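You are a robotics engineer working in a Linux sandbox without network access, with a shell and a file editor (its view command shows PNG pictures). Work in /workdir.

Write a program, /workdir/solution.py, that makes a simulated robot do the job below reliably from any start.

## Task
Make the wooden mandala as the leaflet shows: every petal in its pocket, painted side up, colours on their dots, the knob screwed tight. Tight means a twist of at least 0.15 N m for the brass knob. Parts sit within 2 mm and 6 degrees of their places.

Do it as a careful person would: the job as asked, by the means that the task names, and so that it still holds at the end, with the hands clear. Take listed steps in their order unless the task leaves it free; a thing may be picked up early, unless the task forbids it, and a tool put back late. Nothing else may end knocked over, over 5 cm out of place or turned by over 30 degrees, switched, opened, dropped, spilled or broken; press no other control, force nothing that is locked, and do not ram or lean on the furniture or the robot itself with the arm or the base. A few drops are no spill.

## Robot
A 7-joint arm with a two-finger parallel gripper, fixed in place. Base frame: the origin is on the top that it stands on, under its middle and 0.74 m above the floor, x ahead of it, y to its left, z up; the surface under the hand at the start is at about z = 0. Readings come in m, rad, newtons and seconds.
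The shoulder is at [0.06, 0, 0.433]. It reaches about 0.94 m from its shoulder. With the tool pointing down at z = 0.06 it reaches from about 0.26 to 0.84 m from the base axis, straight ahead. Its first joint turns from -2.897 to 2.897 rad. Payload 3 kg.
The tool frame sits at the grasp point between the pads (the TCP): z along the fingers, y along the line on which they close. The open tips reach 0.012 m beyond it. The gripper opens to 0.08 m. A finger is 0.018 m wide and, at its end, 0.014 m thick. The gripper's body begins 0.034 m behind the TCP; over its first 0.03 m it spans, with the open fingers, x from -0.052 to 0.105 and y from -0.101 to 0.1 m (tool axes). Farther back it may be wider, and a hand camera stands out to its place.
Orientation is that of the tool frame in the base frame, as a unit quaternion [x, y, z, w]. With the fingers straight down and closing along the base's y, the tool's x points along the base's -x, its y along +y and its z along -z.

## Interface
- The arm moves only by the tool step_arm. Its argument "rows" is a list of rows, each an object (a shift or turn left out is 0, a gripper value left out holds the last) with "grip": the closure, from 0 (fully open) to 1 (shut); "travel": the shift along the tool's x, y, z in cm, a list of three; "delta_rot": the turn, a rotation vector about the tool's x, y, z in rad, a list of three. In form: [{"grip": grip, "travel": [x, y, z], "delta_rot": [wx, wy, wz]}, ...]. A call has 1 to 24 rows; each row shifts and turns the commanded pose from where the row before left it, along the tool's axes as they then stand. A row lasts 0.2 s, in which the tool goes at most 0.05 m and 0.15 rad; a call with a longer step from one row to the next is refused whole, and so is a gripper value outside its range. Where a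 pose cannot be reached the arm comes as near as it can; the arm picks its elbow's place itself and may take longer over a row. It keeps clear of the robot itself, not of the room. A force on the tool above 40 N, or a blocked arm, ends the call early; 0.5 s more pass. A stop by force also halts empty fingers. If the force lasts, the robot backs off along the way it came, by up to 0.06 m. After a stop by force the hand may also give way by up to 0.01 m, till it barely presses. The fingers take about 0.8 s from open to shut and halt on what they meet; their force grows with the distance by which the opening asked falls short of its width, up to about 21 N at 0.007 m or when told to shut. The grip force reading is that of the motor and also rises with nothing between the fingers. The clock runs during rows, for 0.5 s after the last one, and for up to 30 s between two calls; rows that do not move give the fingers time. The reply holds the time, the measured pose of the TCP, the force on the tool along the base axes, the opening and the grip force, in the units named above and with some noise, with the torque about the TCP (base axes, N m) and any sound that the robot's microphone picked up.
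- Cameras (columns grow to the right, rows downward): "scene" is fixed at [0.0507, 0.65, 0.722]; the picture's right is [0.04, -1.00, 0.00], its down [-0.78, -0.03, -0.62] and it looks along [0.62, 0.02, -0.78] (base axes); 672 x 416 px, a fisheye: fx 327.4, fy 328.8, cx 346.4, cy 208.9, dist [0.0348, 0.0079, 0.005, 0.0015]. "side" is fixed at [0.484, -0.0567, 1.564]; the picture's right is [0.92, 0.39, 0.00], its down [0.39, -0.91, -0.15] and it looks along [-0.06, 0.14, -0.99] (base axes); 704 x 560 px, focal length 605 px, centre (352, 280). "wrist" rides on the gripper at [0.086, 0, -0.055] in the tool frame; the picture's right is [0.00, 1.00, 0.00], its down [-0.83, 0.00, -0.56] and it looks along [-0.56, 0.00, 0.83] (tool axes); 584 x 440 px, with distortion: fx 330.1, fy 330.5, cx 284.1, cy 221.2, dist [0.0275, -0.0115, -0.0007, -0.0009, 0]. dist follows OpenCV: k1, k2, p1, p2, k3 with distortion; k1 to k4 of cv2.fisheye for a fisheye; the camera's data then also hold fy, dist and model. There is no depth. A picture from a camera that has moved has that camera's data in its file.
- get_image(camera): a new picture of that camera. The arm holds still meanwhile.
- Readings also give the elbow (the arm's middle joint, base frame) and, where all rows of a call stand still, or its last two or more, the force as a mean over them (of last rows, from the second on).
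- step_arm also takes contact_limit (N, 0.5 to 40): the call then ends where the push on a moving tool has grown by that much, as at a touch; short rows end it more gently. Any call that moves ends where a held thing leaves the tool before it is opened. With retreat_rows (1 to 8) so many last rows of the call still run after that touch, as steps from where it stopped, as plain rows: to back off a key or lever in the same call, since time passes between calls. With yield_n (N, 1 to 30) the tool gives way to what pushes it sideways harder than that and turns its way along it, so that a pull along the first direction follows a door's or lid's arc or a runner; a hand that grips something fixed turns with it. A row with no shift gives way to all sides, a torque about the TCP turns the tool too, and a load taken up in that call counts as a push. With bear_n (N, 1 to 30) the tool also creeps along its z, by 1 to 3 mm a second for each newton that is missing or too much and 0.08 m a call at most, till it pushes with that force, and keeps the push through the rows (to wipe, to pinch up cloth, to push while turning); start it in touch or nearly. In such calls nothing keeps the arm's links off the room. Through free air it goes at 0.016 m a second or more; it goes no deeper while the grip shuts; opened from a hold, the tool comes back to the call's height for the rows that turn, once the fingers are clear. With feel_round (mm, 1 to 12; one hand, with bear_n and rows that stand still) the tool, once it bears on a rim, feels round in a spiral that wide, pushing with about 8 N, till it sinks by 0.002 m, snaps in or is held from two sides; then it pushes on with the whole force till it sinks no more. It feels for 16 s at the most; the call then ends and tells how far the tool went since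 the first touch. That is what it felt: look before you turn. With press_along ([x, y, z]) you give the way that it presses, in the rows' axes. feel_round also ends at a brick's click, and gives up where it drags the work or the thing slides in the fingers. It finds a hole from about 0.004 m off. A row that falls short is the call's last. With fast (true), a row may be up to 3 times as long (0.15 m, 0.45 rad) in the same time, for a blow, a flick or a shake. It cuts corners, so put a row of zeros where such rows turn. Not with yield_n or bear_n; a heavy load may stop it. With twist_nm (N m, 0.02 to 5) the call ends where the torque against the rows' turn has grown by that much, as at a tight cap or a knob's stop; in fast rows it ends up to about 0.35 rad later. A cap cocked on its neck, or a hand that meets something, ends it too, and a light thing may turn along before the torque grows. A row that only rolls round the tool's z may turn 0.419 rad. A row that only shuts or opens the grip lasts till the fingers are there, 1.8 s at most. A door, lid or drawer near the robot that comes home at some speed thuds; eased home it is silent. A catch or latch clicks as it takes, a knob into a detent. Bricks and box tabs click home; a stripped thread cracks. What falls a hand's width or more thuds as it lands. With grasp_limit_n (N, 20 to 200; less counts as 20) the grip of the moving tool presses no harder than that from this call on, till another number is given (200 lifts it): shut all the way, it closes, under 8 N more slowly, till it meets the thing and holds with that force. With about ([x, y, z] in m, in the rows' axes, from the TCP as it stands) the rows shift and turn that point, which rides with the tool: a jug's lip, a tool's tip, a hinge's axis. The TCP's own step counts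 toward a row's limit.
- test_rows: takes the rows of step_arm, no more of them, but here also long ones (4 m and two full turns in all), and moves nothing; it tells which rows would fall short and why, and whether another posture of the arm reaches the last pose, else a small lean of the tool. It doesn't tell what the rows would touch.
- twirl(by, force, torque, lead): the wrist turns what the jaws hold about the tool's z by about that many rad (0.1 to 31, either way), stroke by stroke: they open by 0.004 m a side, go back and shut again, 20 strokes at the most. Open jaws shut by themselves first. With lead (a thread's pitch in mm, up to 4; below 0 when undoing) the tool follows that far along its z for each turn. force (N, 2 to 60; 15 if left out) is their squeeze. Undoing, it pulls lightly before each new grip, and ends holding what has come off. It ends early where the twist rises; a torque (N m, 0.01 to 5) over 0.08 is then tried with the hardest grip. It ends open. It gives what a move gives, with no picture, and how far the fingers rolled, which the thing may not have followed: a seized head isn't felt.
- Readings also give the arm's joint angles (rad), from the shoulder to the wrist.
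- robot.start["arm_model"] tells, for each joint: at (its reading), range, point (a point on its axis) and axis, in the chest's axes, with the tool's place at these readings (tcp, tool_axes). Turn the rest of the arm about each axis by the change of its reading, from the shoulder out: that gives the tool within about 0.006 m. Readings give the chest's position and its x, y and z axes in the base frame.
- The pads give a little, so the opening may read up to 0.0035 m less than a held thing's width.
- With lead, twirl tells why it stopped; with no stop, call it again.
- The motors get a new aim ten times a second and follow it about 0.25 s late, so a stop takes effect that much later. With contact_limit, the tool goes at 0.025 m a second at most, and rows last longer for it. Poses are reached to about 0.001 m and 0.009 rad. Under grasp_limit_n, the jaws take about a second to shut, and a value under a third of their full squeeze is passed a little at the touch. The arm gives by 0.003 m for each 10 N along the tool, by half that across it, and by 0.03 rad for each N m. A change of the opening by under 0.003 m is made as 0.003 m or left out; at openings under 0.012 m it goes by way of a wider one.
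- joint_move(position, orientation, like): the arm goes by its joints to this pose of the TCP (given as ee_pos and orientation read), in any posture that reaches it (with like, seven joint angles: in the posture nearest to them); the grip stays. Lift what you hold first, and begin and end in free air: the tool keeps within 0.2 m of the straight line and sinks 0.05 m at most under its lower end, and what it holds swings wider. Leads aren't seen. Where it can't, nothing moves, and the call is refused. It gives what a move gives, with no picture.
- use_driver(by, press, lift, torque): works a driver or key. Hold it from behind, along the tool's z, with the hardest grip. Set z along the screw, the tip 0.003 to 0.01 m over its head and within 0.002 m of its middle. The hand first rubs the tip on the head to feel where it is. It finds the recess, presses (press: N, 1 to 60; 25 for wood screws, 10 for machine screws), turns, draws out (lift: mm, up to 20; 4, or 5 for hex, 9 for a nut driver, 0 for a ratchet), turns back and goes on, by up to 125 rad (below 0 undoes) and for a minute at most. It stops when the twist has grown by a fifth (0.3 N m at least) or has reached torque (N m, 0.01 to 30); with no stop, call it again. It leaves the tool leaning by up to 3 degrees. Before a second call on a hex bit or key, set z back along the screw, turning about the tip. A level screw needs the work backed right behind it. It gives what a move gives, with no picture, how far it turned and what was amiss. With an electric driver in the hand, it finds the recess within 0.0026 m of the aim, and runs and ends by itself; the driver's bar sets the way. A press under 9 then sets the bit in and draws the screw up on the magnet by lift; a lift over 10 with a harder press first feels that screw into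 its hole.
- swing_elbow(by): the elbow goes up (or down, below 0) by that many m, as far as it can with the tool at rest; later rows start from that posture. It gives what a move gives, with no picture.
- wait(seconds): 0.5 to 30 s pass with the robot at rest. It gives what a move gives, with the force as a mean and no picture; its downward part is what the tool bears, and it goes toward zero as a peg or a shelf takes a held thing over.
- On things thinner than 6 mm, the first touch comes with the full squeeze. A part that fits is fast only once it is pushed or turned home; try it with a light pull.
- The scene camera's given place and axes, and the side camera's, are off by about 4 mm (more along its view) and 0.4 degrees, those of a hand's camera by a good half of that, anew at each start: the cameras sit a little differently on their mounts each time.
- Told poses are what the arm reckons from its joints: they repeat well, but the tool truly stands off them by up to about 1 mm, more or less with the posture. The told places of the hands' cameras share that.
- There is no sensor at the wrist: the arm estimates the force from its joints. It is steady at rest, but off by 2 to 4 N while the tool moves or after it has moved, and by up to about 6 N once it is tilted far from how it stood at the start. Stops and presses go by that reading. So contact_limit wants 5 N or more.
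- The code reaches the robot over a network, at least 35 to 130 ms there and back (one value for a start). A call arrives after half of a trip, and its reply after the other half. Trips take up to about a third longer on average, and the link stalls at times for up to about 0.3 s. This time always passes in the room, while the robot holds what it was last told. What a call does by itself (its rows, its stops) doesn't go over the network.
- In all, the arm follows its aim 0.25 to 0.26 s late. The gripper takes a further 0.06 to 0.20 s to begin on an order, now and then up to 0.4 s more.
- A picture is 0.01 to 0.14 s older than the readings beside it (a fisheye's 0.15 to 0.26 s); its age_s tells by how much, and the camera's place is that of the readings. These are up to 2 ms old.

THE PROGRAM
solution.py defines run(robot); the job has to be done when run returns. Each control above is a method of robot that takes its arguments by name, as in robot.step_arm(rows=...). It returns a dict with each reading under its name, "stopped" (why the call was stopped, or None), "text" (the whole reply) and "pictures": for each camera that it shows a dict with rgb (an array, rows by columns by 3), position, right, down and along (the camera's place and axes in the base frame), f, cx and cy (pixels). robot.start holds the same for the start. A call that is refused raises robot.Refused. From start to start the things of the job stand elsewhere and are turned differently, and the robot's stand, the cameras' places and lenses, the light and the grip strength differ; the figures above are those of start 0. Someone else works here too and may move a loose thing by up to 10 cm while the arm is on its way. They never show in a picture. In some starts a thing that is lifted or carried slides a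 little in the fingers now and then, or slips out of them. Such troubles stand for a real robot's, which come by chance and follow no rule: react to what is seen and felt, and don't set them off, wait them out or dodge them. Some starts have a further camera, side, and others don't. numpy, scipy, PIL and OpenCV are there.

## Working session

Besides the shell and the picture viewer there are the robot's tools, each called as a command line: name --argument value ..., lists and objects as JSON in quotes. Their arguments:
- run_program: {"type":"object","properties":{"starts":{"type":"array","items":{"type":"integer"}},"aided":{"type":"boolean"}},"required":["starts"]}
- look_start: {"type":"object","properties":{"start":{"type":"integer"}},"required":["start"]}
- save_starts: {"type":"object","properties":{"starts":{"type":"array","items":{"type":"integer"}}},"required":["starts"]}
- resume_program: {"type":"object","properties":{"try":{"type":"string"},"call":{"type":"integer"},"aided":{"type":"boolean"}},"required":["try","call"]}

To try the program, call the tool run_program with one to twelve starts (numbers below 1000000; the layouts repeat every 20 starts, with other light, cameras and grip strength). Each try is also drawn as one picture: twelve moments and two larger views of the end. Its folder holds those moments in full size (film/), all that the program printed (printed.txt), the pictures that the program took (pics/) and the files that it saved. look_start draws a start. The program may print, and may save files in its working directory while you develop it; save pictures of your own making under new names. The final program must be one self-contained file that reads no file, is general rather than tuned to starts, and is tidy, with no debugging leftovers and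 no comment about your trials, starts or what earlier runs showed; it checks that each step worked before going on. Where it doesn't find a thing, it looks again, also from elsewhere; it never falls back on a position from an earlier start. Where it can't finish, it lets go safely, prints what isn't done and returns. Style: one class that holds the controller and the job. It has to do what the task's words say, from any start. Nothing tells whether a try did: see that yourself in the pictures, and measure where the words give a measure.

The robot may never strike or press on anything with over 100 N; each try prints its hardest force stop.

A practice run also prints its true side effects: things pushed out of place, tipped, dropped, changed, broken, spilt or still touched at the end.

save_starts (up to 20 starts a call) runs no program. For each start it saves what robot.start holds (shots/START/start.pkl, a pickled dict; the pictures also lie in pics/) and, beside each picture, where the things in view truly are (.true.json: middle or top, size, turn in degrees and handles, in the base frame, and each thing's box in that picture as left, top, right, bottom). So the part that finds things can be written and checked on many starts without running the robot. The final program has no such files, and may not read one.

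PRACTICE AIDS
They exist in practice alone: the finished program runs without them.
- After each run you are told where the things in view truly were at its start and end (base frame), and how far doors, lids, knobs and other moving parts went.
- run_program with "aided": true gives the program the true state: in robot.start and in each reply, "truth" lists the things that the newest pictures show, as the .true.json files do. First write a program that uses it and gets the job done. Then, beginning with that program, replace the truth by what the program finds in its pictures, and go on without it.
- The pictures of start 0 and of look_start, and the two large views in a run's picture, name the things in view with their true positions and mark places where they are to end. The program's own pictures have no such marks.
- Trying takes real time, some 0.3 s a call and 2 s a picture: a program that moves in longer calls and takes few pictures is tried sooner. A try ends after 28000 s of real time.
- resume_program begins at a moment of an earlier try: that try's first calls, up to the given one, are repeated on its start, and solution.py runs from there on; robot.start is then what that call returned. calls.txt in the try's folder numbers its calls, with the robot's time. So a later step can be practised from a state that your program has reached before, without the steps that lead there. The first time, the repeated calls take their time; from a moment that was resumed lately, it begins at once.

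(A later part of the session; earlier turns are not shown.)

```bash
cd /workdir; cat src/a_head.py src/b_things.py src/c_vision.py
```

```text
"""Builds the wooden mandala with a 7-joint arm, guided by the camera on its wrist.

Lengths are in metres and angles in radians, except for outlines, which are listed in
millimetres. A pose is a 4 x 4 matrix in the base frame. A part's frame lies in the middle
of its foot, with z up and x toward its tip.
"""
import heapq
from types import SimpleNamespace

import cv2
import numpy as np
from scipy.ndimage import gaussian_filter1d, maximum_filter
from scipy.optimize import linear_sum_assignment
from scipy.spatial import ConvexHull
from scipy.spatial.transform import Rotation

UP = np.array([0.0, 0.0, 1.0])


# ---------------------------------------------------------------- poses

def turn(axis, angle):
    """Rotation matrices about a coordinate axis (0, 1, 2) for one angle or an array of them."""
    angle = np.asarray(angle, float)
    i, j = (axis + 1) % 3, (axis + 2) % 3
    matrix = np.zeros(angle.shape + (3, 3))
    matrix[..., axis, axis] = 1
    matrix[..., i, i] = matrix[..., j, j] = np.cos(angle)
    matrix[..., j, i] = np.sin(angle)
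    matrix[..., i, j] = -np.sin(angle)
    return matrix


def pose_of(position=(0, 0, 0), rotation=np.eye(3)):
    pose = np.eye(4)
    pose[:3, :3], pose[:3, 3] = rotation, position
    return pose


def flat(x, y, z, yaw=0.0):
    return pose_of((x, y, z), turn(2, yaw))


def nudge(pose, step):
    """The pose shifted by step[:3] and turned by step[3:], both in its own axes."""
    return pose @ pose_of(step[:3], cv2.Rodrigues(np.array(step[3:], float))[0])


def offset(pose, other):
    """The step that nudges a pose onto another."""
    between = np.linalg.inv(pose) @ other
    return np.r_[between[:3, 3], Rotation.from_matrix(between[:3, :3]).as_rotvec()]


def shifted(pose, shift):
    return pose_of(pose[:3, 3] + shift, pose[:3, :3])


def carry(pose, points):
    return points @ pose[:3, :3].T + pose[:3, 3]


def yaw_of(pose):
    return np.arctan2(pose[1, 0], pose[0, 0])


def lean_of(pose):
    return np.arccos(np.clip(pose[2, 2], -1, 1))


def apart(pose, other):
    """Level distance between two poses."""
    return np.linalg.norm(pose[:2, 3] - other[:2, 3])


def wrap(angle):
    return (angle + np.pi) % (2 * np.pi) - np.pi


def pointing_down(yaw, tilt=0.0):
    """Tool axes with the camera behind the fingers as seen along yaw, and raised by tilt."""
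    return turn(2, yaw) @ turn(1, tilt) @ np.diag([-1.0, 1.0, -1.0])


# ---------------------------------------------------------------- the things of the job

def leaf(*half):
    """A counter-clockwise outline from its half on the +y side, listed from foot to tip."""
    half = np.array(half, float) / 1000
    return np.vstack([half * [1, -1], half[half[:, 1] > 0][::-1]])


def circle(x, y, diameter, corners=16):
    angles = np.arange(corners) * 2 * np.pi / corners
    return (np.c_[np.cos(angles), np.sin(angles)] * diameter / 2 / np.cos(np.pi / corners) + [x, y]) / 1000


def line(*points):
    return np.array(points, float) / 1000


def closed(outline):
    return np.vstack([outline, outline[:1]])


def around(outline, count):
    """Copies of an outline, turned evenly round the origin."""
    return [outline @ turn(2, 2 * np.pi * k / count)[:2, :2].T for k in range(count)]


def at_height(outline, z):
    return np.c_[outline, np.full(len(outline), z)]


def prism(outline, low, high):
    return np.vstack([at_height(outline, low), at_height(outline, high)])


def drawing(z, shade, marks, spacing, frame=np.eye(4)):
    """A flat print at height z. Each mark is (outline, shade): a patch of that shade, or a thin
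    dark line where the shade is None. It comes with points along all edges, their normals
    (toward the brighter side) and whether they lie on a line."""
    points, normals, on_line = [], [], []
    for outline, inside in marks:
        path = outline if inside is None else closed(outline)
        for a, b in zip(path[:-1], path[1:]):
            length = np.linalg.norm(b - a)
            count = max(1, round(length / spacing))
            outward = np.array([b[1] - a[1], a[0] - b[0], 0]) / length
            for k in range(count):
                points.append(np.r_[a + (b - a) * (k + 0.5) / count, z])
                normals.append(outward if inside is None or inside < 0.8 else -outward)
                on_line.append(inside is None)
    normals = np.array(normals) @ frame[:3, :3].T
    return SimpleNamespace(z=z, shade=shade, marks=marks, points=carry(frame, np.array(points)), normals=normals,
                           tangents=np.cross(normals, frame[:3, 2]), on_line=np.array(on_line))


POCKETS = 7
BOARD_RADIUS, BOARD_TOP, POCKET_FLOOR, HUB_TOP, STUD_TOP = 0.14, 0.023, 0.017, 0.036, 0.0565
OUTER_SEAT, INNER_SEAT, COLOUR_DOT = 0.1003, 0.0488, 0.0965
OUTER_POCKET = leaf((69.5, 9), (78.5, 17), (89.5, 21.5), (101.8, 20.6), (114.1, 14.7), (124.1, 7.8), (131.4, 1.7))
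INNER_POCKET = leaf((21.5, 5.2), (29.4, 9.7), (39.2, 12.3), (50.2, 11.8), (61.1, 8.5), (69.8, 4.6), (76.4, 1.1))
BOARD = drawing(BOARD_TOP, 0.55, (
    [(circle(0, 0, 279.8, 160), 1.0)]
    + [(pocket, 0.5) for pocket in around(OUTER_POCKET @ turn(2, np.pi / POCKETS)[:2, :2].T, POCKETS)]
    + [(pocket, 0.5) for pocket in around(INNER_POCKET, POCKETS)]
    + [(dot, 0.2) for x, size in ((94, 8.1), (107, 6.2), (118, 4.4), (127, 2.8))
       for dot in around(circle(x, 0, size, 8), POCKETS)]), 0.005)
HUB = prism(circle(0, 0, 26), BOARD_TOP, HUB_TOP)
STUD = prism(circle(0, 0, 8), HUB_TOP, STUD_TOP)

PETAL_OUTLINE = leaf((-30.2, 8.7), (-21.8, 16.1), (-11, 20.6), (1, 19.8), (13.2, 14), (23, 7.2), (30.2, 1.1))
PETAL_PRINT = drawing(0.016, 0.5, (
    [(closed(leaf((-28.46, 7.88), (-20.86, 14.56), (-10.63, 18.78), (0.49, 18.01), (12.34, 12.38), (21.47, 6.16),
                  (27.95, 0.71))), None),
     (closed(leaf((-26.48, 4.72), (-21.52, 8.82), (-15.1, 11.38), (-7.98, 10.82), (-1, 7.71), (4.5, 4.17),
                  (8.91, 0.92))), None),
     (line((-25, 0), (26, 0)), None)]
    + [(circle(x, side * y, 2.25, 6), 1.0) for x, y in ((13.47, 4.22), (18.03, 3.56)) for side in (1, -1)]), 0.002)

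DOTTED_OUTLINE = leaf((-26.6, 4.8), (-19.1, 8.9), (-9.7, 11.5), (1, 11), (11.5, 7.8), (20, 4.1), (26.6, 0.7))
DOTTED_PRINT = drawing(0.019, 0.2, (
    [(line((-24.85, 0), (-24.85, -3.75), (-18.46, -7.42), (-9.36, -9.84), (0.95, -9.39), (11.36, -6.14),
           (19.44, -2.57), (24.5, -0.5), (24.5, 0)), 1.0),
     (circle(-9.79, 4.71, 5.35, 10), 1.0), (circle(3.09, 4.36, 4.15, 10), 1.0)]
    + [(line((x, -1), end), None) for x, end in ((-20.09, (-16.3, -6.1)), (-12.72, (-7.78, -8.8)), (-5.26, (-0.41, -8.4)),
                                                 (2.34, (6.8, -6.2)), (10.2, (13.68, -3.4)))]), 0.0015)

DISC_OUTLINE = circle(0, 0, 58, 24)
DISC_PRINT = drawing(0.012, 1.0, (
    [(closed(circle(0, 0, 39.15, 42)), None), (circle(0, 0, 9.2), 0.5)]
    + [(dot, 0.2) for dot in around(circle(22.35, 0, 3.25, 6), 14)]
    + [(arc, None) for arc in around(np.roll(circle(22.35, 0, 9.5, 12), 3, axis=0)[:7], 14)]), 0.003)

KNOB_OUTLINE = circle(0, 0, 28, 24)
KNOB_BODY = np.vstack([at_height(circle(0, 0, diameter, 24), z) for diameter, z in
                       ((24, 0), (27.6, 0.001), (27.6, 0.0103), (20, 0.014), (8, 0.017))])


def kind(outline, height, art, repeats, holds, sink, body=None):
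    """What there is to know of a kind of part. Its print looks alike so many times in a turn (repeats).
    A hold is (heading in degrees, x in mm); sink is how far its foot has to stand out below the fingers."""
    return SimpleNamespace(outline=outline, height=height, art=art, repeats=repeats, holds=holds, sink=sink,
                           body=prism(outline, 0, height) if body is None else body,
                           centre=np.array([-0.003 * (repeats == 1), 0, height * (0.5 if body is None else 0.38)]))


PETAL = kind(PETAL_OUTLINE, 0.016, PETAL_PRINT, 1, [(0, -7), (24, -5), (-24, -5)], 0.0072)
DOTTED = kind(DOTTED_OUTLINE, 0.019, DOTTED_PRINT, 1, [(0, 1.5), (0, 4.5), (0, -2)], 0.0076)
DISC = kind(DISC_OUTLINE, 0.012, DISC_PRINT, 14, [(k * 180 / 7, 0) for k in range(7)], 0.0025)
KNOB = kind(KNOB_OUTLINE, 0.017, None, 8, [(k * 22.5, 0) for k in range(8)], 0.0018, KNOB_BODY)

# The hue of each paint as an angle in degrees, as hue_of() gives it.
HUES = {'green': 201, 'yellow': 275, 'orange': 305, 'red': 15, 'pink': 45, 'purple': 77, 'blue': 127}
KINDS = {**dict.fromkeys(HUES, PETAL), 'dotted': DOTTED, 'disc': DISC, 'knob': KNOB}
LEAFLET_STEPS = (('green', 'yellow', 'orange', 'red'), ('pink', 'purple', 'blue'), ('dotted',), ('disc',), ('knob',))

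# The leaflet's stand and the table, in a frame whose x points from the board to the leaflet.
SHEET_FOOT = drawing(0.003, 0.65, [(line((166, -211.5), (230, -211.5), (230, 211.5), (166, 211.5)), 1.0)], 0.01)
SHEET_FOOT_RIM = line((146, -240), (186, -240), (186, 240), (146, 240))
SHEET_EDGES = drawing(0.0, 0.65, [(line((0, -211.5), (299, -211.5), (299, 211.5), (0, 211.5)), 1.0)], 0.01,
                      pose_of((0.166, 0, 0.003), turn(1, -np.pi / 3)))
SHEET = np.array([(x, y, z) for y in (-0.214, 0.214) for x, z in ((0.162, 0), (0.316, 0.268), (0.365, 0.268), (0.365, 0))])
TABLE_BACK, TABLE_FRONT, TABLE_SIDE = 0.385, -0.4, 0.59
LOWEST_PERCH = 0.009    # nothing on the table is lower than this, so a part that seems to lie lower lies on the table

# ---------------------------------------------------------------- pictures

def make_view(picture, mount):
    """A wrist picture with its camera, whose told pose is corrected by the step mount."""
    u, _, vt = np.linalg.svd(np.array([picture['right'], picture['down'], picture['along']], float).T)
    told = pose_of(picture['position'], u @ vt)
    rgb = np.asarray(picture['rgb'], np.float32)
    hidden = np.ones(rgb.shape[:2], np.uint8)
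    hidden[3:-3, 3:-3] = 0
    return SimpleNamespace(rgb=rgb, told=told, camera=nudge(told, mount), hidden=hidden,
                           focal=np.array([picture['f'], picture.get('fy', picture['f'])]),
                           centre=np.array([picture['cx'], picture['cy']]),
                           dist=np.r_[picture.get('dist', []), np.zeros(5)][:5])


def project(view, points, camera=None):
    camera = view.camera if camera is None else camera
    local = (points - camera[:3, 3]) @ camera[:3, :3]
    depth = np.maximum(local[..., 2], 1e-3)
    x, y = local[..., 0] / depth, local[..., 1] / depth
    k1, k2, p1, p2, k3 = view.dist
    r2 = np.minimum(x * x + y * y, 2.0)
    radial = 1 + r2 * (k1 + r2 * (k2 + r2 * k3))
    twist = 2 * np.clip(x * y, -1, 1)
    u = x * radial + p1 * twist + p2 * (r2 + 2 * np.minimum(x * x, 2))
    v = y * radial + p2 * twist + p1 * (r2 + 2 * np.minimum(y * y, 2))
    return np.stack([u, v], -1) * view.focal + view.centre


def sample(image, pixels, mode=cv2.INTER_LINEAR):
    pixels = np.clip(pixels, -9, 9999).astype(np.float32)
    if pixels.ndim == 2:
        return sample(image, pixels[None], mode)[0]
    return cv2.remap(image, pixels, None, mode, borderMode=cv2.BORDER_REPLICATE)


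def covered(view, solids, margin=3):
    """The view with the pixels that these convex solids cover marked as hidden."""
    hidden = view.hidden.copy()
    for corners in solids:
        ahead = (corners - view.camera[:3, 3]) @ view.camera[:3, 2] > 0.005
        if ahead.sum() > 2:
            hull = cv2.convexHull(np.clip(project(view, corners[ahead]), -9000, 9000).round().astype(np.int32))
            cv2.fillConvexPoly(hidden, hull, 1)
            cv2.polylines(hidden, [hull], True, 1, 2 * margin + 1)
    return SimpleNamespace(**{**vars(view), 'hidden': hidden})


def shown(view, points):
    return sample(view.hidden, project(view, points), cv2.INTER_NEAREST) == 0


def plan_view(view, plane, half, cell):
    """The picture laid onto the x-y plane of a pose: colours, what is in sight, and the cells' places."""
    steps = np.arange(-round(half / cell), round(half / cell) + 1) * cell
    x, y = np.meshgrid(steps, steps)
    places = carry(plane, np.stack([x, y, np.zeros_like(x)], -1))
    pixels = project(view, places)
    blur = 0.4 * cell * view.focal[0] / np.linalg.norm(plane[:3, 3] - view.camera[:3, 3])
    rgb = cv2.GaussianBlur(view.rgb, (0, 0), blur) if blur > 0.5 else view.rgb
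    return sample(rgb, pixels), sample(view.hidden, pixels, cv2.INTER_NEAREST) == 0, places


def grey(rgb):
    return rgb.mean(-1) + 12


def bluish(rgb):
    """Brightness in the colours that best tell white paint from wood."""
    return 0.25 * rgb[..., 1] + 0.75 * rgb[..., 2] + 12


def blueness(rgb):
    """Blue against red: high on white, lower on wood, lowest on brass, and the same in shadow."""
    return (rgb[..., 2] + 8) / (rgb[..., 0] + 8)


def detail(image, seen, fine, coarse):
    """What is left of an image without its grain and its slow changes of light."""
    seen = seen.astype(np.float32)
    sharp, soft = (cv2.GaussianBlur(image * seen, (0, 0), s) / (cv2.GaussianBlur(seen, (0, 0), s) + 1e-4)
                   for s in (fine, coarse))
    return (sharp - soft) * seen


def painted(art, yaw, half, cell):
    """A print, turned by yaw, as the logarithm of its brightness in a plan view."""
    size, fine = 2 * round(half / cell) + 1, 4
    image = np.full((size * fine, size * fine), art.shade, np.float32)
    for outline, shade in art.marks:
        corners = (outline @ turn(2, yaw)[:2, :2].T / cell + size / 2) * fine - 0.5
        corners = [np.round(corners * 16).astype(np.int32)]
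        if shade is None:
            cv2.polylines(image, corners, False, 0.15, max(1, round(0.0006 / cell * fine)), shift=4)
        else:
            cv2.fillPoly(image, corners, shade, shift=4)
    return np.log(cv2.resize(image, (size, size), interpolation=cv2.INTER_AREA))


def search(view, channel, art, rim, near, reach, cell, yaws, coarse=4):
    """The best match of a print, within the outline rim, in the plane of the pose near: (score, pose)."""
    half = np.linalg.norm(rim, axis=1).max() + cell
    rgb, seen, places = plan_view(view, nudge(near, [0, 0, art.z, 0, 0, 0]), round(half / cell) * cell + reach, cell)
    image = detail(np.log(channel(rgb)), seen, 0.8, coarse)
    best = (-1.0, near)
    for yaw in yaws:
        template = painted(art, yaw, half, cell)
        inside = np.zeros_like(template)
        cv2.fillPoly(inside, [np.round(rim @ turn(2, yaw)[:2, :2].T / cell + len(inside) // 2).astype(np.int32)], 1)
        template = detail(template, np.ones_like(inside), 0.8, coarse) * inside
        power = cv2.matchTemplate(image * image, inside, cv2.TM_CCORR) + 1e-4 * inside.sum()
        score = cv2.matchTemplate(image, template, cv2.TM_CCORR) / np.sqrt(power * (template ** 2).sum())
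        _, top, _, (column, row) = cv2.minMaxLoc(score)
        if top > best[0]:
            x, y = (np.array([column, row]) - len(score) // 2) * cell
            best = (top, near @ flat(x, y, 0, yaw))
    return best


def find_edges(view, image, art, pose, reach):
    """Looks across each edge of a print for its image, up to reach pixels away.

    Gives the print's points that were found, their pixels and normals in the picture, and how
    many points were in sight."""
    points = carry(pose, art.points)
    pixels = project(view, points)
    normals = art.normals @ pose[:3, :3].T
    along = project(view, points + 1e-4 * art.tangents @ pose[:3, :3].T) - pixels
    along /= np.linalg.norm(along, axis=1, keepdims=True) + 1e-12
    across = along[:, ::-1] * [1, -1]
    across *= np.sign(((project(view, points + 1e-4 * normals) - pixels) * across).sum(1))[:, None]
    steps = np.arange(-reach - 3, reach + 3.1, 0.5)
    rungs = pixels[:, None] + steps[:, None] * across[:, None]
    profile = sum(sample(image, rungs + side * along[:, None], cv2.INTER_CUBIC) for side in (-0.8, 0, 0.8))
    profile /= profile.mean(1, keepdims=True)
    response = np.where(art.on_line[:, None], 9 * gaussian_filter1d(profile, 2.0, order=2, mode='nearest', truncate=6),
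                        4 * gaussian_filter1d(profile, 1.5, order=1, mode='nearest'))[:, 5:-5]
    steps = steps[5:-5]
    index = (response * np.exp(-0.5 * (steps / reach) ** 2))[:, 1:-1].argmax(1) + 1
    rows = np.arange(len(index))
    for _ in range(2):
        index = np.clip(index + np.stack([response[rows, index + k] for k in (-1, 0, 1)]).argmax(0) - 1, 1, len(steps) - 2)
    before, peak, after = (response[rows, index + k] for k in (-1, 0, 1))
    shift = steps[index] + 0.25 * (before - after) / np.minimum(before - 2 * peak + after, -1e-9)
    in_sight = sample(view.hidden, pixels, cv2.INTER_NEAREST) == 0
    good = in_sight & (peak > 0.04) & (peak >= before) & (peak >= after)
    return SimpleNamespace(points=art.points[good], pixels=(pixels + shift[:, None] * across)[good],
                           normals=across[good], on_line=art.on_line[good], in_sight=in_sight.sum())


def edge_errors(view, edges, pose, bloom, camera=None):
    """How many pixels the edges lie off. bloom is how far the lens spreads bright patches into dark ones."""
    return ((project(view, carry(pose, edges.points), camera) - edges.pixels) * edges.normals).sum(1) - bloom * ~edges.on_line


def solve(errors, step, spread, tolerance):
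    """Robust least squares on pixel errors, with a prior of the given spread round a zero step."""
    for _ in range(4):
        now = errors(step)
        slope = np.array([errors(step + 1e-6 * unit) - now for unit in np.eye(len(step))]).T / 1e-6
        weighted = slope.T / (1 + (now / tolerance) ** 2) / (2 * tolerance) ** 2
        step = step - np.linalg.solve(weighted @ slope + np.diag(spread ** -2), weighted @ now + step / spread ** 2)
    return step


def refine(view, image, art, guess, spread, reaches, tolerance=0.8):
    """Fits a print to a picture, from a guess that is good to spread: (share of edges that fit, pose).

    art may be a function that gives the edges for a pose."""
    step = np.zeros(7)
    for reach in reaches:
        pose = nudge(guess, step[:6])
        edges = find_edges(view, image, art(pose) if callable(art) else art, pose, reach)
        if len(edges.points) < 12:
            return 0.0, guess
        step = solve(lambda s: edge_errors(view, edges, nudge(guess, s[:6]), s[6]), step, np.r_[spread, 0.4], reach / 6)
    pose = nudge(guess, step[:6])
    return (np.abs(edge_errors(view, edges, pose, step[6])) < tolerance).sum() / edges.in_sight, pose


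def silhouette(view, corners):
    """For refine(): the edges of a convex body's outline in a picture, with the outside the brighter."""
    def edges(pose):
        ring = corners[ConvexHull(project(view, carry(pose, corners))).vertices]
        runs = np.roll(ring, -1, axis=0) - ring
        counts = np.maximum(1, np.round(np.linalg.norm(runs, axis=1) / 0.0015)).astype(int)
        points = np.array([a + run * (k + 0.5) / n for a, run, n in zip(ring, runs, counts) for k in range(n)])
        return SimpleNamespace(points=points, normals=(points - corners.mean(0)) * 50, on_line=np.zeros(len(points), bool),
                               tangents=np.repeat(runs / np.linalg.norm(runs, axis=1)[:, None], counts, axis=0))
    return edges


def hue_of(rgb):
    """Hue in degrees and strength of colour, both as seen from the colour of wood."""
    level = np.log(rgb + 15)
    red, blue = level[..., 0] - level[..., 1] - 0.16, level[..., 2] - level[..., 1] + 0.2
    return np.degrees(np.arctan2(blue, red)), np.hypot(red, blue)


def hue_gaps(hue):
    """How far a hue lies from that of each paint, along a new last axis."""
    return np.abs((np.asarray(hue)[..., None] - list(HUES.values()) + 180) % 360 - 180)


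def colour_mask(rgb, seen, name):
    """Where a picture has the colour of a part's body."""
    if name in HUES:
        hue, strength = hue_of(rgb)
        return seen & (strength > 0.3) & (hue_gaps(hue).argmin(-1) == list(HUES).index(name))
    if name == 'dotted':
        return seen & (rgb.max(-1) < 0.42 * np.median(rgb.max(-1)[seen]))
    ratio = blueness(rgb) / np.median(blueness(rgb)[seen])
    return seen & (ratio > 1.09 if name == 'disc' else ratio < 0.72)


def spot_parts(view, table, wanted=None):
    """The patches on the table that look like parts, as (name, place). If none looks like the wanted part
    lying face up, the patches of its colour come last."""
    cell = 0.0025
    plane = nudge(table, [0, 0, 0.01, 0, 0, 0])
    rgb, seen, places = plan_view(view, plane, TABLE_SIDE, cell)
    local = carry(np.linalg.inv(table), places)
    rays = view.camera[:3, 3] - places
    seen &= ((local[..., 0] > TABLE_FRONT) & (local[..., 0] < TABLE_BACK - 0.025) & (np.abs(local[..., 1]) < TABLE_SIDE - 0.02)
             & (rays[..., 2] > 0.45 * np.linalg.norm(rays, axis=2)))
    if seen.sum() < 500:
        return []
    hue, strength = hue_of(rgb)
    painted_over = cv2.morphologyEx((seen & (strength > 0.34)).astype(np.uint8), cv2.MORPH_OPEN, np.ones((3, 3), np.uint8))
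    paint = np.where(painted_over, hue_gaps(hue).argmin(-1), -1)
    light = np.where(seen, rgb.max(-1), np.median(rgb.max(-1)[seen]))
    dark = seen & (light < 0.55 * cv2.medianBlur(light.astype(np.uint8), 41))
    dark &= cv2.dilate(painted_over, np.ones((5, 5), np.uint8)) == 0
    reach = cv2.getStructuringElement(cv2.MORPH_ELLIPSE, (25, 25)).astype(np.float32)
    sight = cv2.filter2D(seen.astype(np.float32), -1, reach / reach.sum())
    score, pose = search(view, grey, DISC_PRINT, DISC_OUTLINE, table, TABLE_SIDE - 0.04, 0.002, [0, 0.22], 4)
    spots = [('disc', pose[:3, 3])] if score > 0.5 else []

    def patches(mask):
        if mask.sum() < 30:
            return []
        area = cv2.filter2D(mask.astype(np.float32), -1, reach) * (cell * 1000) ** 2
        mass = cv2.GaussianBlur(mask.astype(np.float32), (0, 0), 0.012 / cell)
        peaks = (mass == maximum_filter(mass, 17)) & (mass > 0.2) & (area > 280) & (sight > 0.75)
        return zip(places[peaks], area[peaks])

    for k, name in enumerate(HUES):
        for place, area in patches(paint == k):
            if area > (1200 if name == 'yellow' else 750):
                spots.append((name, place))
            elif name == 'yellow' and area > 420:
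                spots.append(('knob', place))
    for place, _ in patches(dark):
        if all(np.linalg.norm(place - other) > 0.033 for _, other in spots):
            spots.append(('dotted', place))
    if wanted not in [None, 'dotted'] + [name for name, _ in spots]:
        off_board = np.linalg.norm(local[..., :2], axis=2) > (wanted == 'disc') * (BOARD_RADIUS + 0.02)
        spots += [(wanted, place) for place, area in patches(colour_mask(rgb, seen, wanted) & off_board)
                  if area > 0.3 * 1e6 * ConvexHull(KINDS[wanted].outline).volume]
    return spots


def fit_part(view, name, guess, spread, reaches=(4, 3, 2)):
    """Fits a part's print, or the knob's outline, to a picture: (share of edges that fit, pose)."""
    part = KINDS[name]
    if part is KNOB:
        return refine(view, blueness(view.rgb), silhouette(view, part.body), guess, spread, reaches, 1.3)
    return refine(view, grey(view.rgb), part.art, guess, spread, reaches)


def shows_bore(view, pose):
    """Whether the dark threaded hole shows where the knob's top would be in this pose."""
    middle, ring = (sample(view.rgb, project(view, carry(pose, at_height(np.vstack([circle(0, 0, size) for size in sizes]),
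                                                                         KNOB.height))))[:, 1] + 5
                    for sizes in ((3, 6, 9), (15, 18)))
    return np.quantile(middle, 0.15) < 0.65 * np.quantile(ring, 0.25)


def measure_part(view, name, near, reach, spread):
    """The pose of a part that lies face up within reach of the pose near, at any heading; or None."""
    part = KINDS[name]
    if part is KNOB:
        share, pose = fit_part(view, name, near, np.r_[reach, reach, spread[2] / 3, 1e-3, 1e-3, 1e-3], (16, 8, 4, 2))
        fits = share > 0.76 and not shows_bore(view, pose)
    else:
        yaws = np.arange(0, 2 * np.pi / part.repeats, 2 * np.pi / 56)
        share, pose = fit_part(view, name, search(view, grey, part.art, part.outline, near, reach, 0.001, yaws, 3)[1], spread)
        fits = share > 0.7
    return pose if fits and shown(view, carry(pose, part.body)).mean() > 0.7 else None


BEARINGS = turn(2, np.arange(24) * np.pi / 12)[:, :2, 0]


def patch_extents(view, name, point):
    """How far the patch of a part's colour that is nearest to a point reaches along each of the BEARINGS,
    in pixels, and which of these ends are not cut off; or None."""
    centre, scale = project(view, point), view.focal[0] / np.linalg.norm(point - view.camera[:3, 3])
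    rows, columns = np.indices(view.hidden.shape)
    away = np.hypot(columns - centre[0], rows - centre[1]) / scale
    seen = (view.hidden == 0) & (away < 0.09)
    if seen.sum() < 2000:
        return None
    mask = colour_mask(cv2.GaussianBlur(view.rgb, (0, 0), 0.8), seen, name).astype(np.uint8)
    count, labels = cv2.connectedComponents(cv2.morphologyEx(mask, cv2.MORPH_OPEN, np.ones((3, 3), np.uint8)))
    patches = [labels == k for k in np.flatnonzero(np.bincount(labels.ravel())[1:] > 2.2e-4 * scale ** 2) + 1]
    if not patches:
        return None
    patch = min(patches, key=lambda patch: away[patch].mean())
    reach = np.c_[columns[patch], rows[patch]] @ BEARINGS.T
    cut = cv2.dilate((~seen).astype(np.uint8), np.ones((5, 5), np.uint8))[patch]
    return reach.max(0) + 0.3, cut[reach.argmax(0)] == 0


def outline_errors(part, pose, sightings):
    """By how many pixels a part's outline passes its patches, in pictures given as (view, extents, whole)."""
    body = carry(pose, part.body)
    return np.concatenate([((project(view, body) @ BEARINGS.T).max(0) - extents)[whole] for view, extents, whole in sightings])


def fit_body(part, point, sightings):
    """The pose in which a part near a point best fills its patches: (share of the outlines that fits, pose).

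    A part with parallel faces may come out with the wrong one up."""
    def placed(axes, step):
        axes = cv2.Rodrigues(step[3:])[0] @ axes
        return pose_of(point + step[:3] - axes @ part.centre, axes)

    spread, found = np.array([0.05] * 3 + [0.5] * 3), []
    for roll in (0, np.pi / 2) + (np.pi,) * (part is KNOB):
        for yaw in np.arange(8 if part.repeats == 1 or roll == np.pi / 2 else 1) * np.pi / 4:
            axes, step = turn(2, yaw) @ turn(0, roll), np.zeros(6)
            for tolerance in (20, 4, 1):
                step = solve(lambda s: outline_errors(part, placed(axes, s), sightings), step, spread, tolerance)
            errors = outline_errors(part, placed(axes, step), sightings)
            found.append((np.log1p(errors ** 2).mean(), (np.abs(errors) < 2).mean(), placed(axes, step)))
    return min(found, key=lambda fit: fit[0])[1:]


def flipped(part, pose):
    """The pose in which a part fills the same space with its other face up."""
    return pose @ pose_of((0, 0, part.height), turn(0, np.pi))
```

```bash
cd /workdir; cat src/d_arm.py; cat src/z_debug.py
```

```text
# ---------------------------------------------------------------- the arm and the room

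SHOULDER = np.array([0.06, 0, 0.433])
UPPER_ARM, FOREARM, WRIST = np.array([[0.0825, 0, 0.316], [-0.0825, 0, 0.384], [-0.088, 0, 0.207]])
JOINT_LOW = np.array([-2.862, -1.728, -2.862, 0.105, -2.862, -0.576, -3.648])
JOINT_HIGH = np.array([2.862, 1.728, 2.862, 3.037, 2.862, 2.4, 2.077])
CAMERA_AT, CAMERA_TILT, WIDEST = np.array([0.086, 0, -0.055]), 0.597, 0.08
TILTS = (-0.57, -0.45, -0.3, -0.15, 0.0, 0.15, 0.3, 0.45, 0.6, 0.72, 0.85)


def box(x, y, z):
    return np.array([(a, b, c) for a in x for b in y for c in z], float)


def skin(bodies, spacing):
    """Points over the surfaces of convex bodies, which are given by their corners."""
    shares = np.array([(i, j, 24 - i - j) for i in range(25) for j in range(25 - i)]) / 24
    points = np.vstack(bodies + [shares @ body[facet] for body in bodies for facet in ConvexHull(body).simplices])
    kept = np.unique(np.floor(points / spacing), axis=0, return_index=True)[1]
    return np.vstack(bodies + [points[kept]])


def solid(corners):
    """The planes that bound the convex hull of the corners."""
    return np.unique(ConvexHull(corners).equations.round(5), axis=0).astype(np.float32)


def distance(points, solids):
    """For each point, no more than its distance from the nearest solid; negative inside one."""
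    cloud = points.reshape(-1, 3).T.astype(np.float32)
    nearest = np.full(cloud.shape[1], 1.0, np.float32)
    for planes in solids:
        nearest = np.minimum(nearest, (planes[:, :3] @ cloud + planes[:, 3:]).max(0))
    return nearest.reshape(points.shape[:-1])


HAND = skin([np.vstack([box((-0.021, 0.021), (-0.1, 0.1), [-0.034]), box((-0.026, 0.026), (-0.104, 0.104), [-0.05]),
                        box((-0.033, 0.033), (-0.1, 0.1), [-0.112])]),
             box((-0.053, -0.03), (-0.019, 0.019), (-0.09, -0.044)),
             np.vstack([box([0.03], (-0.007, 0.007), (-0.098, -0.082)), box([0.08], (-0.007, 0.007), (-0.077, -0.062))]),
             np.array([(x, y, z) for y in (-0.015, 0.015)
                       for x, z in ((0.107, -0.068), (0.094, -0.046), (0.071, -0.062), (0.087, -0.084))])], 0.014)
PLATE = box((-0.2, 0.147), (-0.13, 0.22), (0.069, 0.1))
STAND = [PLATE, box((-0.21, -0.11), (0.12, 0.22), (-0.1, 1.5)), prism(circle(0, 0, 200, 12), 0, 0.07),
         np.vstack([at_height(leaf((-80, 80), (-60, 97), (75, 90), (96, 79), (121, 46), (135, 12)), 0.1),
                    box((-0.07, 0.05), (-0.078, 0.078), [0.19]), at_height(circle(60, 0, 120, 8), 0.24)]),
         np.vstack([at_height(circle(60, 0, 120, 12), 0.2), prism(circle(60, 0, 160, 12), 0.36, 0.52)])]
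# The arm will not bring the hand into this column round its first joint.
GUARDED = np.vstack([prism(circle(60, 0, 190, 20), 0.1, 0.19), at_height(circle(60, 0, 150, 20), 0.24)])


def fingers(gap):
    """The corners of the two fingertips and the two shanks, in the tool frame."""
    tip = box((-0.009, 0.009), (0, 0.0145), (-0.008, 0.012))
    shank = np.vstack([box((-0.01, 0.01), (0, 0.017), [-0.008]), box((-0.011, 0.011), (0.008, 0.03), [-0.04])])
    return [(corners + [0, gap / 2, 0]) * [1, side, 1] for corners in (tip, shank) for side in (1, -1)]


FINGER = skin(fingers(0)[::2], 0.005)


def finger_points(gap):
    return np.vstack([(FINGER + [0, gap / 2, 0]) * [1, side, 1] for side in (1, -1)])


def slab(top):
    return np.array([[0, 0, 1, -top]], np.float32)


def arm_frames(joints):
    """The rotations of the seven links, the elbow, the wrist and the tool point."""
    rotations = [turn(2, joints[..., 0])]
    for k in range(1, 7):
        rotations.append(rotations[-1] @ turn(1 if k % 2 else 2, joints[..., k]))
    elbow = SHOULDER + rotations[2] @ UPPER_ARM
    wrist = elbow + rotations[3] @ FOREARM
    return rotations, elbow, wrist, wrist + rotations[5] @ WRIST


def tool_at(joints):
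    rotations, _, _, tool = arm_frames(joints)
    return pose_of(tool, rotations[6])


def postures(pose, count=160):
    """The postures that reach a pose of the tool, found for a range of angles of the last joint."""
    q7 = np.linspace(JOINT_LOW[6], JOINT_HIGH[6], count)
    link6 = pose[:3, :3] @ turn(2, -q7)
    reach = pose[:3, 3] - link6 @ WRIST - SHOULDER
    cos, sin = UPPER_ARM @ FOREARM, -np.cross(UPPER_ARM, FOREARM)[1]
    bend = ((reach ** 2).sum(1) - UPPER_ARM @ UPPER_ARM - FOREARM @ FOREARM) / 2 / np.hypot(cos, sin)
    found = []
    with np.errstate(invalid='ignore'):
        q4 = np.arctan2(sin, cos) + np.arccos(bend)
        in_link4 = turn(1, -q4) @ UPPER_ARM + FOREARM
        in_link6 = np.einsum('nji,nj->ni', link6, reach)
        swing = np.arccos(in_link4[:, 2] / np.hypot(in_link6[:, 0], in_link6[:, 2]))
        for side in (1, -1):
            q6 = wrap(np.arctan2(-in_link6[:, 0], in_link6[:, 2]) + side * swing)
            link5 = link6 @ turn(1, -q6)
            in_link5 = np.einsum('nji,nj->ni', link5, reach)
            q5 = wrap(np.arctan2(in_link4[:, 1], in_link4[:, 0]) - np.arctan2(in_link5[:, 1], in_link5[:, 0]))
            link3 = link5 @ turn(2, -q5) @ turn(1, -q4)
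            q1, q3 = np.arctan2(link3[:, 1, 2], link3[:, 0, 2]), np.arctan2(link3[:, 2, 1], -link3[:, 2, 0])
            q2 = np.arccos(np.clip(link3[:, 2, 2], -1, 1))
            found += [np.c_[q1, q2, q3, q4, q5, q6, q7], np.c_[wrap(q1 + np.pi), -q2, wrap(q3 + np.pi), q4, q5, q6, q7]]
        found = np.vstack(found)
        return found[((found > JOINT_LOW + 0.05) & (found < JOINT_HIGH - 0.05)).all(1) & (np.abs(found[:, 2]) < 1.9)]


def link_room(joints, solids):
    """For each posture, the room between the links and the solids."""
    rotations, elbow, wrist, tool = arm_frames(joints)
    balls = ([(elbow, 3, (0, y, 0), 0.063) for y in (-0.05, 0.05)]
             + [(wrist, 4, at, radius) for at, radius in (
                 ((0, 0, -0.33), 0.063), ((0, 0, -0.26), 0.063), ((0, 0.03, -0.2), 0.06), ((0, 0.08, -0.13), 0.04),
                 ((0, 0.08, -0.07), 0.04), ((0, 0.065, 0), 0.06))]
             + [(wrist, 5, at, 0.056) for at in ((0, 0, 0), (-0.045, 0, 0), (-0.088, 0, -0.02), (-0.088, 0, 0.025))]
             + [(tool, 6, (0, 0, -0.135), 0.048)] + [(tool, 6, (-0.042, y, -0.13), 0.032) for y in (-0.042, 0.042)])
    centres = np.stack([origin + rotations[link] @ np.array(at, float) for origin, link, at, _ in balls], 1)
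    return (distance(centres, solids) - [ball[3] for ball in balls]).min(1)


def awkwardness(joints):
    """A cost for postures with the elbow off to a side, the arm stretched or a joint near its stop."""
    to_stop = np.minimum(joints - JOINT_LOW, JOINT_HIGH - joints)
    return (0.5 * np.abs(joints[:, 2]) + 0.15 * np.abs(joints[:, 4]) + 5 * np.maximum(0, 0.3 - to_stop).sum(1)
            + 4 * np.maximum(0, 0.9 - joints[:, 3]))


def tip_depth(tilt):
    """How far the fingertips reach below the tool point."""
    return 0.012 * np.cos(tilt) + 0.009 * abs(np.sin(tilt))


def tilt_cost(tilt):
    return abs(tilt) * (1.5 if tilt > 0 else 3)


def grips(part):
    """The ways to hold a part for seating it: (cost, the tool's pose in the part's frame, width)."""
    found = []
    for k, (heading, x) in enumerate(part.holds):
        across = turn(2, np.radians(heading))[:2, 1]
        reach = (part.outline - [x / 1000, 0]) @ across
        middle = [x / 1000, 0] + across * (reach.max() + reach.min()) / 2
        found += [(0.25 * (k > 0) * (part.repeats == 1) + tilt_cost(tilt),
                   pose_of((*middle, part.sink + tip_depth(tilt)), pointing_down(np.radians(heading) + flip, tilt)), np.ptp(reach))
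                  for tilt in ([0.0] if part is KNOB else TILTS[3:]) for flip in (0, np.pi)]
    return found


def rough_grip(part, pose, heading, tilt, higher=0.0, short=0.0):
    """A hold across a part, however it lies, at its middle or short of it: (the tool's pose in the part's frame, width)."""
    body, middle, axes = carry(pose, part.body), carry(pose, part.centre), pointing_down(heading, tilt)
    reach = (body - middle) @ axes[:, 1]
    middle += axes[:, 1] * (reach.max() + reach.min()) / 2 + turn(2, heading)[:, 0] * short * np.sign(tilt)
    middle[2] = max(middle[2], body[:, 2].min() + 0.0025 + tip_depth(tilt)) + higher
    return np.linalg.inv(pose) @ pose_of(middle, axes), np.ptp(reach)


def rough_grips(part, pose):
    """Holds at all headings, also square to the stand, which only serve to move a part about; listed as by grips()."""
    headings = np.radians(np.arange(180))
    widths = np.ptp(carry(pose, part.body) @ turn(2, headings)[:, :, 1].T, axis=0)
    least = widths.argmin()
    skew = np.abs(np.sin(2 * (headings - headings[least]))) * (np.ptp(widths) > 0.005)
    return [(0.7 * min(1, 100 * (widths[k] - widths[least])) + skew[k] + tilt_cost(tilt) + 150 * higher + 200 * short,
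             *rough_grip(part, pose, headings[k] + flip, tilt, higher, short))
            for k in {0, 90, *(least + np.arange(0, 180, 15)) % 180} if widths[k] < WIDEST - 0.013
            for flip in (0, np.pi) for tilt in TILTS for higher in (0.0, 0.005)
            for short in ((0.0, 0.005, 0.009) if abs(tilt) > 0.4 else [0.0])]


def grounded(part, pose, grip, level):
    """A held part's pose at the height where it, or else the fingertips, come down on the table."""
    tips = carry(pose @ grip, np.vstack(fingers(0.04)[:2]))[:, 2].min() - 0.002
    return shifted(pose, (level - min(carry(pose, part.body)[:, 2].min(), tips)) * UP)


def at_rest(part, pose, level):
    """A roughly measured pose, set on the table if the part is that low, and square if it is nearly so."""
    if carry(pose, part.body)[:, 2].min() > level + LOWEST_PERCH:
        return pose
    quarters = lean_of(pose) / (np.pi / 2)
    if abs(quarters - round(quarters)) < 0.13:
        axis = turn(2, np.arctan2(pose[1, 2], pose[0, 2]))[:, 1]
        axes = cv2.Rodrigues(axis * (round(quarters) - quarters) * np.pi / 2)[0] @ pose[:3, :3]
        pose = pose_of(carry(pose, part.centre) - axes @ part.centre, axes)
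    return shifted(pose, (level - carry(pose, part.body)[:, 2].min()) * UP)


def rolls(part, pose, level):
    """The ways to roll a tumbled part a quarter turn toward lying face up, by tilting the tool from one side
    to the other: (cost, grip, width, the part's pose after the roll)."""
    away = np.arctan2(-pose[1, 2], -pose[0, 2])
    if lean_of(pose) < 2.3:
        headings = [away]
    elif part.repeats == 1:
        headings = yaw_of(pose) + np.array([-0.5, 0.5]) * np.pi
    else:
        headings = away + np.arange(0, 2, 0.25 if lean_of(pose) > 3 else 1) * np.pi
    found = []
    for heading in headings:
        for low, high in ((-0.57, 1.05), (-0.57, 0.96), (-0.57, 0.87), (-0.5, 0.8)):
            for yaw, first, last in ((heading, low, high), (heading + np.pi, high, low)):
                grip, width = rough_grip(part, pose, yaw, first)
                after = pose_of((pose @ grip)[:3, 3], pointing_down(yaw, last)) @ np.linalg.inv(grip)
                found.append((5 * (np.pi / 2 - high + low), grip, width, grounded(part, after, grip, level)))
    return sorted(found, key=lambda way: way[0])


def sweep_is_clear(start, end, shape, solids, lean=np.pi):
    """Whether the joints can go straight from one posture to another. shape holds the points that ride
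    on the tool; lean limits how far the tool's vertical may swing on the way."""
    joints = np.linspace(start, end, 4 + int(np.abs(end - start).sum() / 0.06))
    rotations, _, _, tool = arm_frames(joints)
    straight = np.linspace(tool[0], tool[-1], len(tool))
    if (np.linalg.norm(tool - straight, axis=1).max() > 0.15 or tool[:, 2].min() < straight[:, 2].min() - 0.03
            or tool[:, 2].max() > straight[:, 2].max() + 0.06 or (rotations[6][:, 2] @ rotations[6][0, 2]).min() < np.cos(lean)):
        return False
    allowed = np.minimum(0.006, 0.3 * np.minimum(*(np.linalg.norm(tool - tool[k], axis=1) for k in (0, -1))))
    links = link_room(joints, solids)
    if (links < allowed + min(0, links[0], links[-1]) - 1e-3).any():
        return False
    hand = distance(shape @ rotations[6].transpose(0, 2, 1) + tool[:, None], solids).min(1)
    return (hand > allowed + min(0, hand[0], hand[-1]) - 1e-3).all()


def can_follow(joints, goal, solids):
    """Whether the arm can take the tool straight on from a posture to a pose, smoothly and clear of the solids."""
    start = tool_at(joints)
    for share in np.linspace(0, 1, 9)[1:]:
        options = postures(nudge(start, share * offset(start, goal)))
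        steps = np.linalg.norm(options - joints, axis=1)
        if not len(steps) or steps.min() > 0.5:
            return False
        joints = options[steps.argmin()]
        if link_room(joints[None], solids)[0] < 0.018:
            return False
    return True


def route(start, goal, shape, solids, laden, rng):
    """Postures that lead clear of the solids from start to goal; or None.

    A laden hand keeps its load level and as low as it can, so that it does not fall far."""
    lean = 0.14 if laden else np.pi
    if sweep_is_clear(start, goal, shape, solids, lean):
        return [goal]
    ends = [tool_at(start), tool_at(goal)]
    stops, tested = [start, goal], {}

    def add_stop(pose, like):
        options = postures(pose, 80) if distance(carry(pose, shape), solids).min() > 0.008 else []
        options = options[link_room(options, solids) > 0.01] if len(options) else options
        if len(options):
            stops.append(options[np.linalg.norm(options - like, axis=1).argmin()])

    for joints, end in zip((start, goal), ends):
        outward = (end[:3, 3] - SHOULDER) * [1, 1, 0]
        for far in (0.05, 0.12):
            add_stop(shifted(end, far * (outward / np.linalg.norm(outward) + 0.15 * UP)), joints)
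    rounds = [(0.05, 0.03, 50), (0.1, 0.04, 150), (0.12, 0.12, 100)] if laden else [(0.03, 0.3, 30), (0.12, 0.4, 60)]
    for scatter, headroom, count in rounds + [(0.25, 0.4, 150)]:
        for share in np.clip(rng.uniform(-0.15, 1.15, count), 0, 1):
            between = start + share * (goal - start)
            pose = tool_at(between)
            vertical = (1 - share) * ends[0][2, :3] + share * ends[1][2, :3]
            levelling = Rotation.align_vectors([UP], [pose[:3, :3] @ vertical])[0].as_matrix()
            height = (1 - share) * ends[0][2, 3] + share * ends[1][2, 3] + rng.uniform(0, headroom)
            add_stop(pose_of(np.r_[pose[:2, 3] + rng.normal(0, scatter, 2), height],
                             turn(2, rng.normal(0, 4 * scatter)) @ levelling @ pose[:3, :3]), between)
        joints = np.array(stops)
        toll = 0.5 + 15 * laden * np.maximum(0, arm_frames(joints)[3][:, 2] - max(end[2, 3] for end in ends))
        cost = np.linalg.norm(joints[:, None] - joints, axis=2)
        queue, before = [(0.0, 0.0, 0, 0)], {}
        while queue:
            _, spent, here, last = heapq.heappop(queue)
            if here in before:
                continue
            if (last, here) not in tested:
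                tested[last, here] = here == 0 or sweep_is_clear(joints[last], joints[here], shape, solids, lean)
            if not tested[last, here]:
                continue
            before[here] = last
            if here == 1:
                path = [1]
                while before[path[0]]:
                    path.insert(0, before[path[0]])
                return list(joints[path])
            for onward in {1, *np.argsort(cost[here])[:24]} - set(before):
                total = spent + cost[here, onward] + toll[onward]
                heapq.heappush(queue, (total + cost[onward, 1], total, onward, here))
    return None


# ---------------------------------------------------------------- DEBUG (not part of the final program)
import pickle as _pickle, time as _time, traceback as _tb, functools as _ft
_LOG = []
_T = open('trace.txt', 'w')
_depth = [0]
np.set_printoptions(suppress=True, linewidth=200, precision=4)
def _fmt(x):
    if isinstance(x, np.ndarray) and x.shape == (4, 4): return f'<{x[0,3]*1e3:.1f} {x[1,3]*1e3:.1f} {x[2,3]*1e3:.1f} y{np.degrees(yaw_of(x)):.1f} l{np.degrees(lean_of(x)):.1f}>'
    if isinstance(x, np.ndarray): return str(np.round(x, 3)) if x.size < 9 else 'arr'
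    if isinstance(x, SimpleNamespace):
        if hasattr(x, 'rgb'): return 'view'
        return '{' + ' '.join(f'{k}={_fmt(v)}' for k, v in vars(x).items() if k not in ('failed', 'start', 'end', 'seat')) + '}'
    if isinstance(x, (list, tuple)): return '[' + ' '.join(_fmt(v) for v in x) + ']' if len(x) < 5 else f'list{len(x)}'
    if isinstance(x, (float, np.floating)): return f'{x:.4g}'
    return str(x)
def _say(*a):
    _T.write('  ' * _depth[0] + ' '.join(str(x) for x in a) + '\n'); _T.flush()
def _wrap(name):
    f = getattr(Mandala, name)
    @_ft.wraps(f)
    def g(self, *a, **k):
        t = _time.process_time()
        if name in _BIG: _say(f'> {name}', *map(_fmt, a), f'@{self.reading["clock"]}')
        _depth[0] += 1
        try: r = f(self, *a, **k)
        finally: _depth[0] -= 1
        extra = ''
        if name == 'study': extra = _fmt(a[0])
        if name == 'track_board': extra = _fmt(self.board)
        if name == 'track_held' and self.held: extra = _fmt(self.held.pose) + ' world ' + _fmt(self.tool @ self.held.pose)
        if name == 'feel_to' and r: return r
        if name in ('next_step', 'plan_roll') and not any(a[0] is i for i in self.loose): return r
        if name == 'pick_up' and self.held: extra = _fmt(self.held.pose)
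        if name == 'close_in': extra = str(np.round(np.r_[self.tool[:3, 3] - a[0][:3, 3], offset(a[0], self.tool)[3:]] * 1e3, 2))
        if name == 'calibrate': extra = f'{self.mount*1e3} {_fmt(self.board)} {[s.name for s in self.seats[:7]]}'
        if name in ('note_parts',): extra = ' '.join(f'{i.name}{"*"*i.exact}({i.pose[0,3]*1e3:.0f},{i.pose[1,3]*1e3:.0f})' for i in self.loose)
        _say(f'{"<" if name in _BIG else "-"} {name}', *([] if name in _BIG else map(_fmt, a)), '=', _fmt(r), extra, f'cpu {_time.process_time()-t:.1f}')
        return r
    setattr(Mandala, name, g)
_BIG = [n for n in ('fit', 'locate', 'relay', 'pick_up', 'insert', 'screw_down', 'lay_aside', 'survey', 'calibrate', 'find_board', 'find_leaflet', 'put_down', 'review', 'drag', 'turn_over', 'verify', 'fetch', 'regain_board', 'tighten', 'study') if hasattr(Mandala, n)]
for _n in _BIG + [n for n in ('next_step', 'plan_roll', 'look_at', 'travel', 'track_board', 'track_held', 'sits', 'confirm', 'note_parts', 'close_in', 'feel_to') if hasattr(Mandala, n)]: _wrap(_n)
_fp = fit_part
def fit_part(view, name, guess, *a, **k):
    r = _fp(view, name, guess, *a, **k)
    _say('  fit', name, f'{r[0]:.2f}', _fmt(r[1]), np.round(offset(guess, r[1]) * 1e3, 1))
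    return r
_fb = fit_body
def fit_body(part, point, S):
    r = _fb(part, point, S)
    _say('  body', len(S), f'{r[0]:.2f}', np.round(carry(r[1], np.array([0, 0, part.height / 2])) * 1e3, 1), _fmt(r[1]))
    return r
def _truth(r, *names):
    t = r.get_image(camera='wrist').get('truth') or []
    t = t['things'] if isinstance(t, dict) else t
    return [(x['name'], x['centre'], x['yaw'], x['tilt']) for x in t if any(n in x['name'] for n in names)]
def _restore(job, run):
    st = _pickle.load(open(f'/workdir/runs/{run}/state.pkl', 'rb'))
    for k, v in st.items():
        if k not in ('aim', 'loose', 'held'): setattr(job, k, v)
    job.loose = [SimpleNamespace(**i) for i in st['loose']]
class _Robot:
    def __init__(s, r): s.r = r; s.start = r.start; s.Refused = r.Refused; s.last = r.start; s.n = 0
    def __getattr__(s, name):
        def call(**k):
            if s.n > 2200: raise KeyboardInterrupt('too many calls')
            try: r = getattr(s.r, name)(**k)
            except s.r.Refused as e: _say('  REFUSED', name, str(e)[:200]); s.n += 1; raise
            s.n += 1
            if name == 'get_image':
                _LOG.append((s.n, {k: v for k, v in s.last.items() if k != 'pictures'}, r['pictures']['wrist'], r.get('truth'))); _say(f'  pic {len(_LOG)-1} call {s.n}')
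            else:
                s.last = r
                if r['stopped'] or name not in ('step_arm', 'joint_move') or 'thud' in r['text'] or 'sound' in r['text']:
                    rest = [l for l in r['text'].split('\n') if l.split(':')[0] not in ('clock', 'ee_pos', 'orientation', 'force', 'moment', 'finger_gap', 'grasp_force', 'joint angles', 'elbow', 'chest position', 'chest axes', "joints allow a turn about the tool's z of")]
                    _say(f'  call {s.n}', name, r['ee_pos'], 'F', r['force'], r['moment'], 'gap', r['finger_gap'], r['grasp_force'], str(r['stopped'])[:70], str(rest)[:330] if name != 'step_arm' or 'changed by as much' not in r['text'] else '')
                if name == 'joint_move' and np.abs(np.array(r['joint angles']) - k['like']).max() > 0.12 and not r['stopped']: _say('  posture off', np.round(np.array(r['joint angles']) - k['like'], 2), np.round(k['like'], 2))
                if name == 'step_arm' and k['rows'][0].get('grip') == 1.0: _say('  shut', r['finger_gap'], r['grasp_force'])
            return r
        return call
def run(robot):
    r = _Robot(robot); job = Mandala(r)
    import os
    try:
        if os.path.exists('/workdir/dev/EXP.py'): exec(open('/workdir/dev/EXP.py').read(), globals()); experiment(job, r)
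        else: job.run()
    except KeyboardInterrupt: _say('CAP'); print('CAP')
    except Exception: _say(_tb.format_exc()); raise
    finally:
        _pickle.dump(_LOG, open('log.pkl', 'wb')); _pickle.dump({k: [vars(i) for i in v] if k == 'loose' else v for k, v in vars(job).items() if k not in ('robot', 'reading', 'command')}, open('state.pkl', 'wb'))
```

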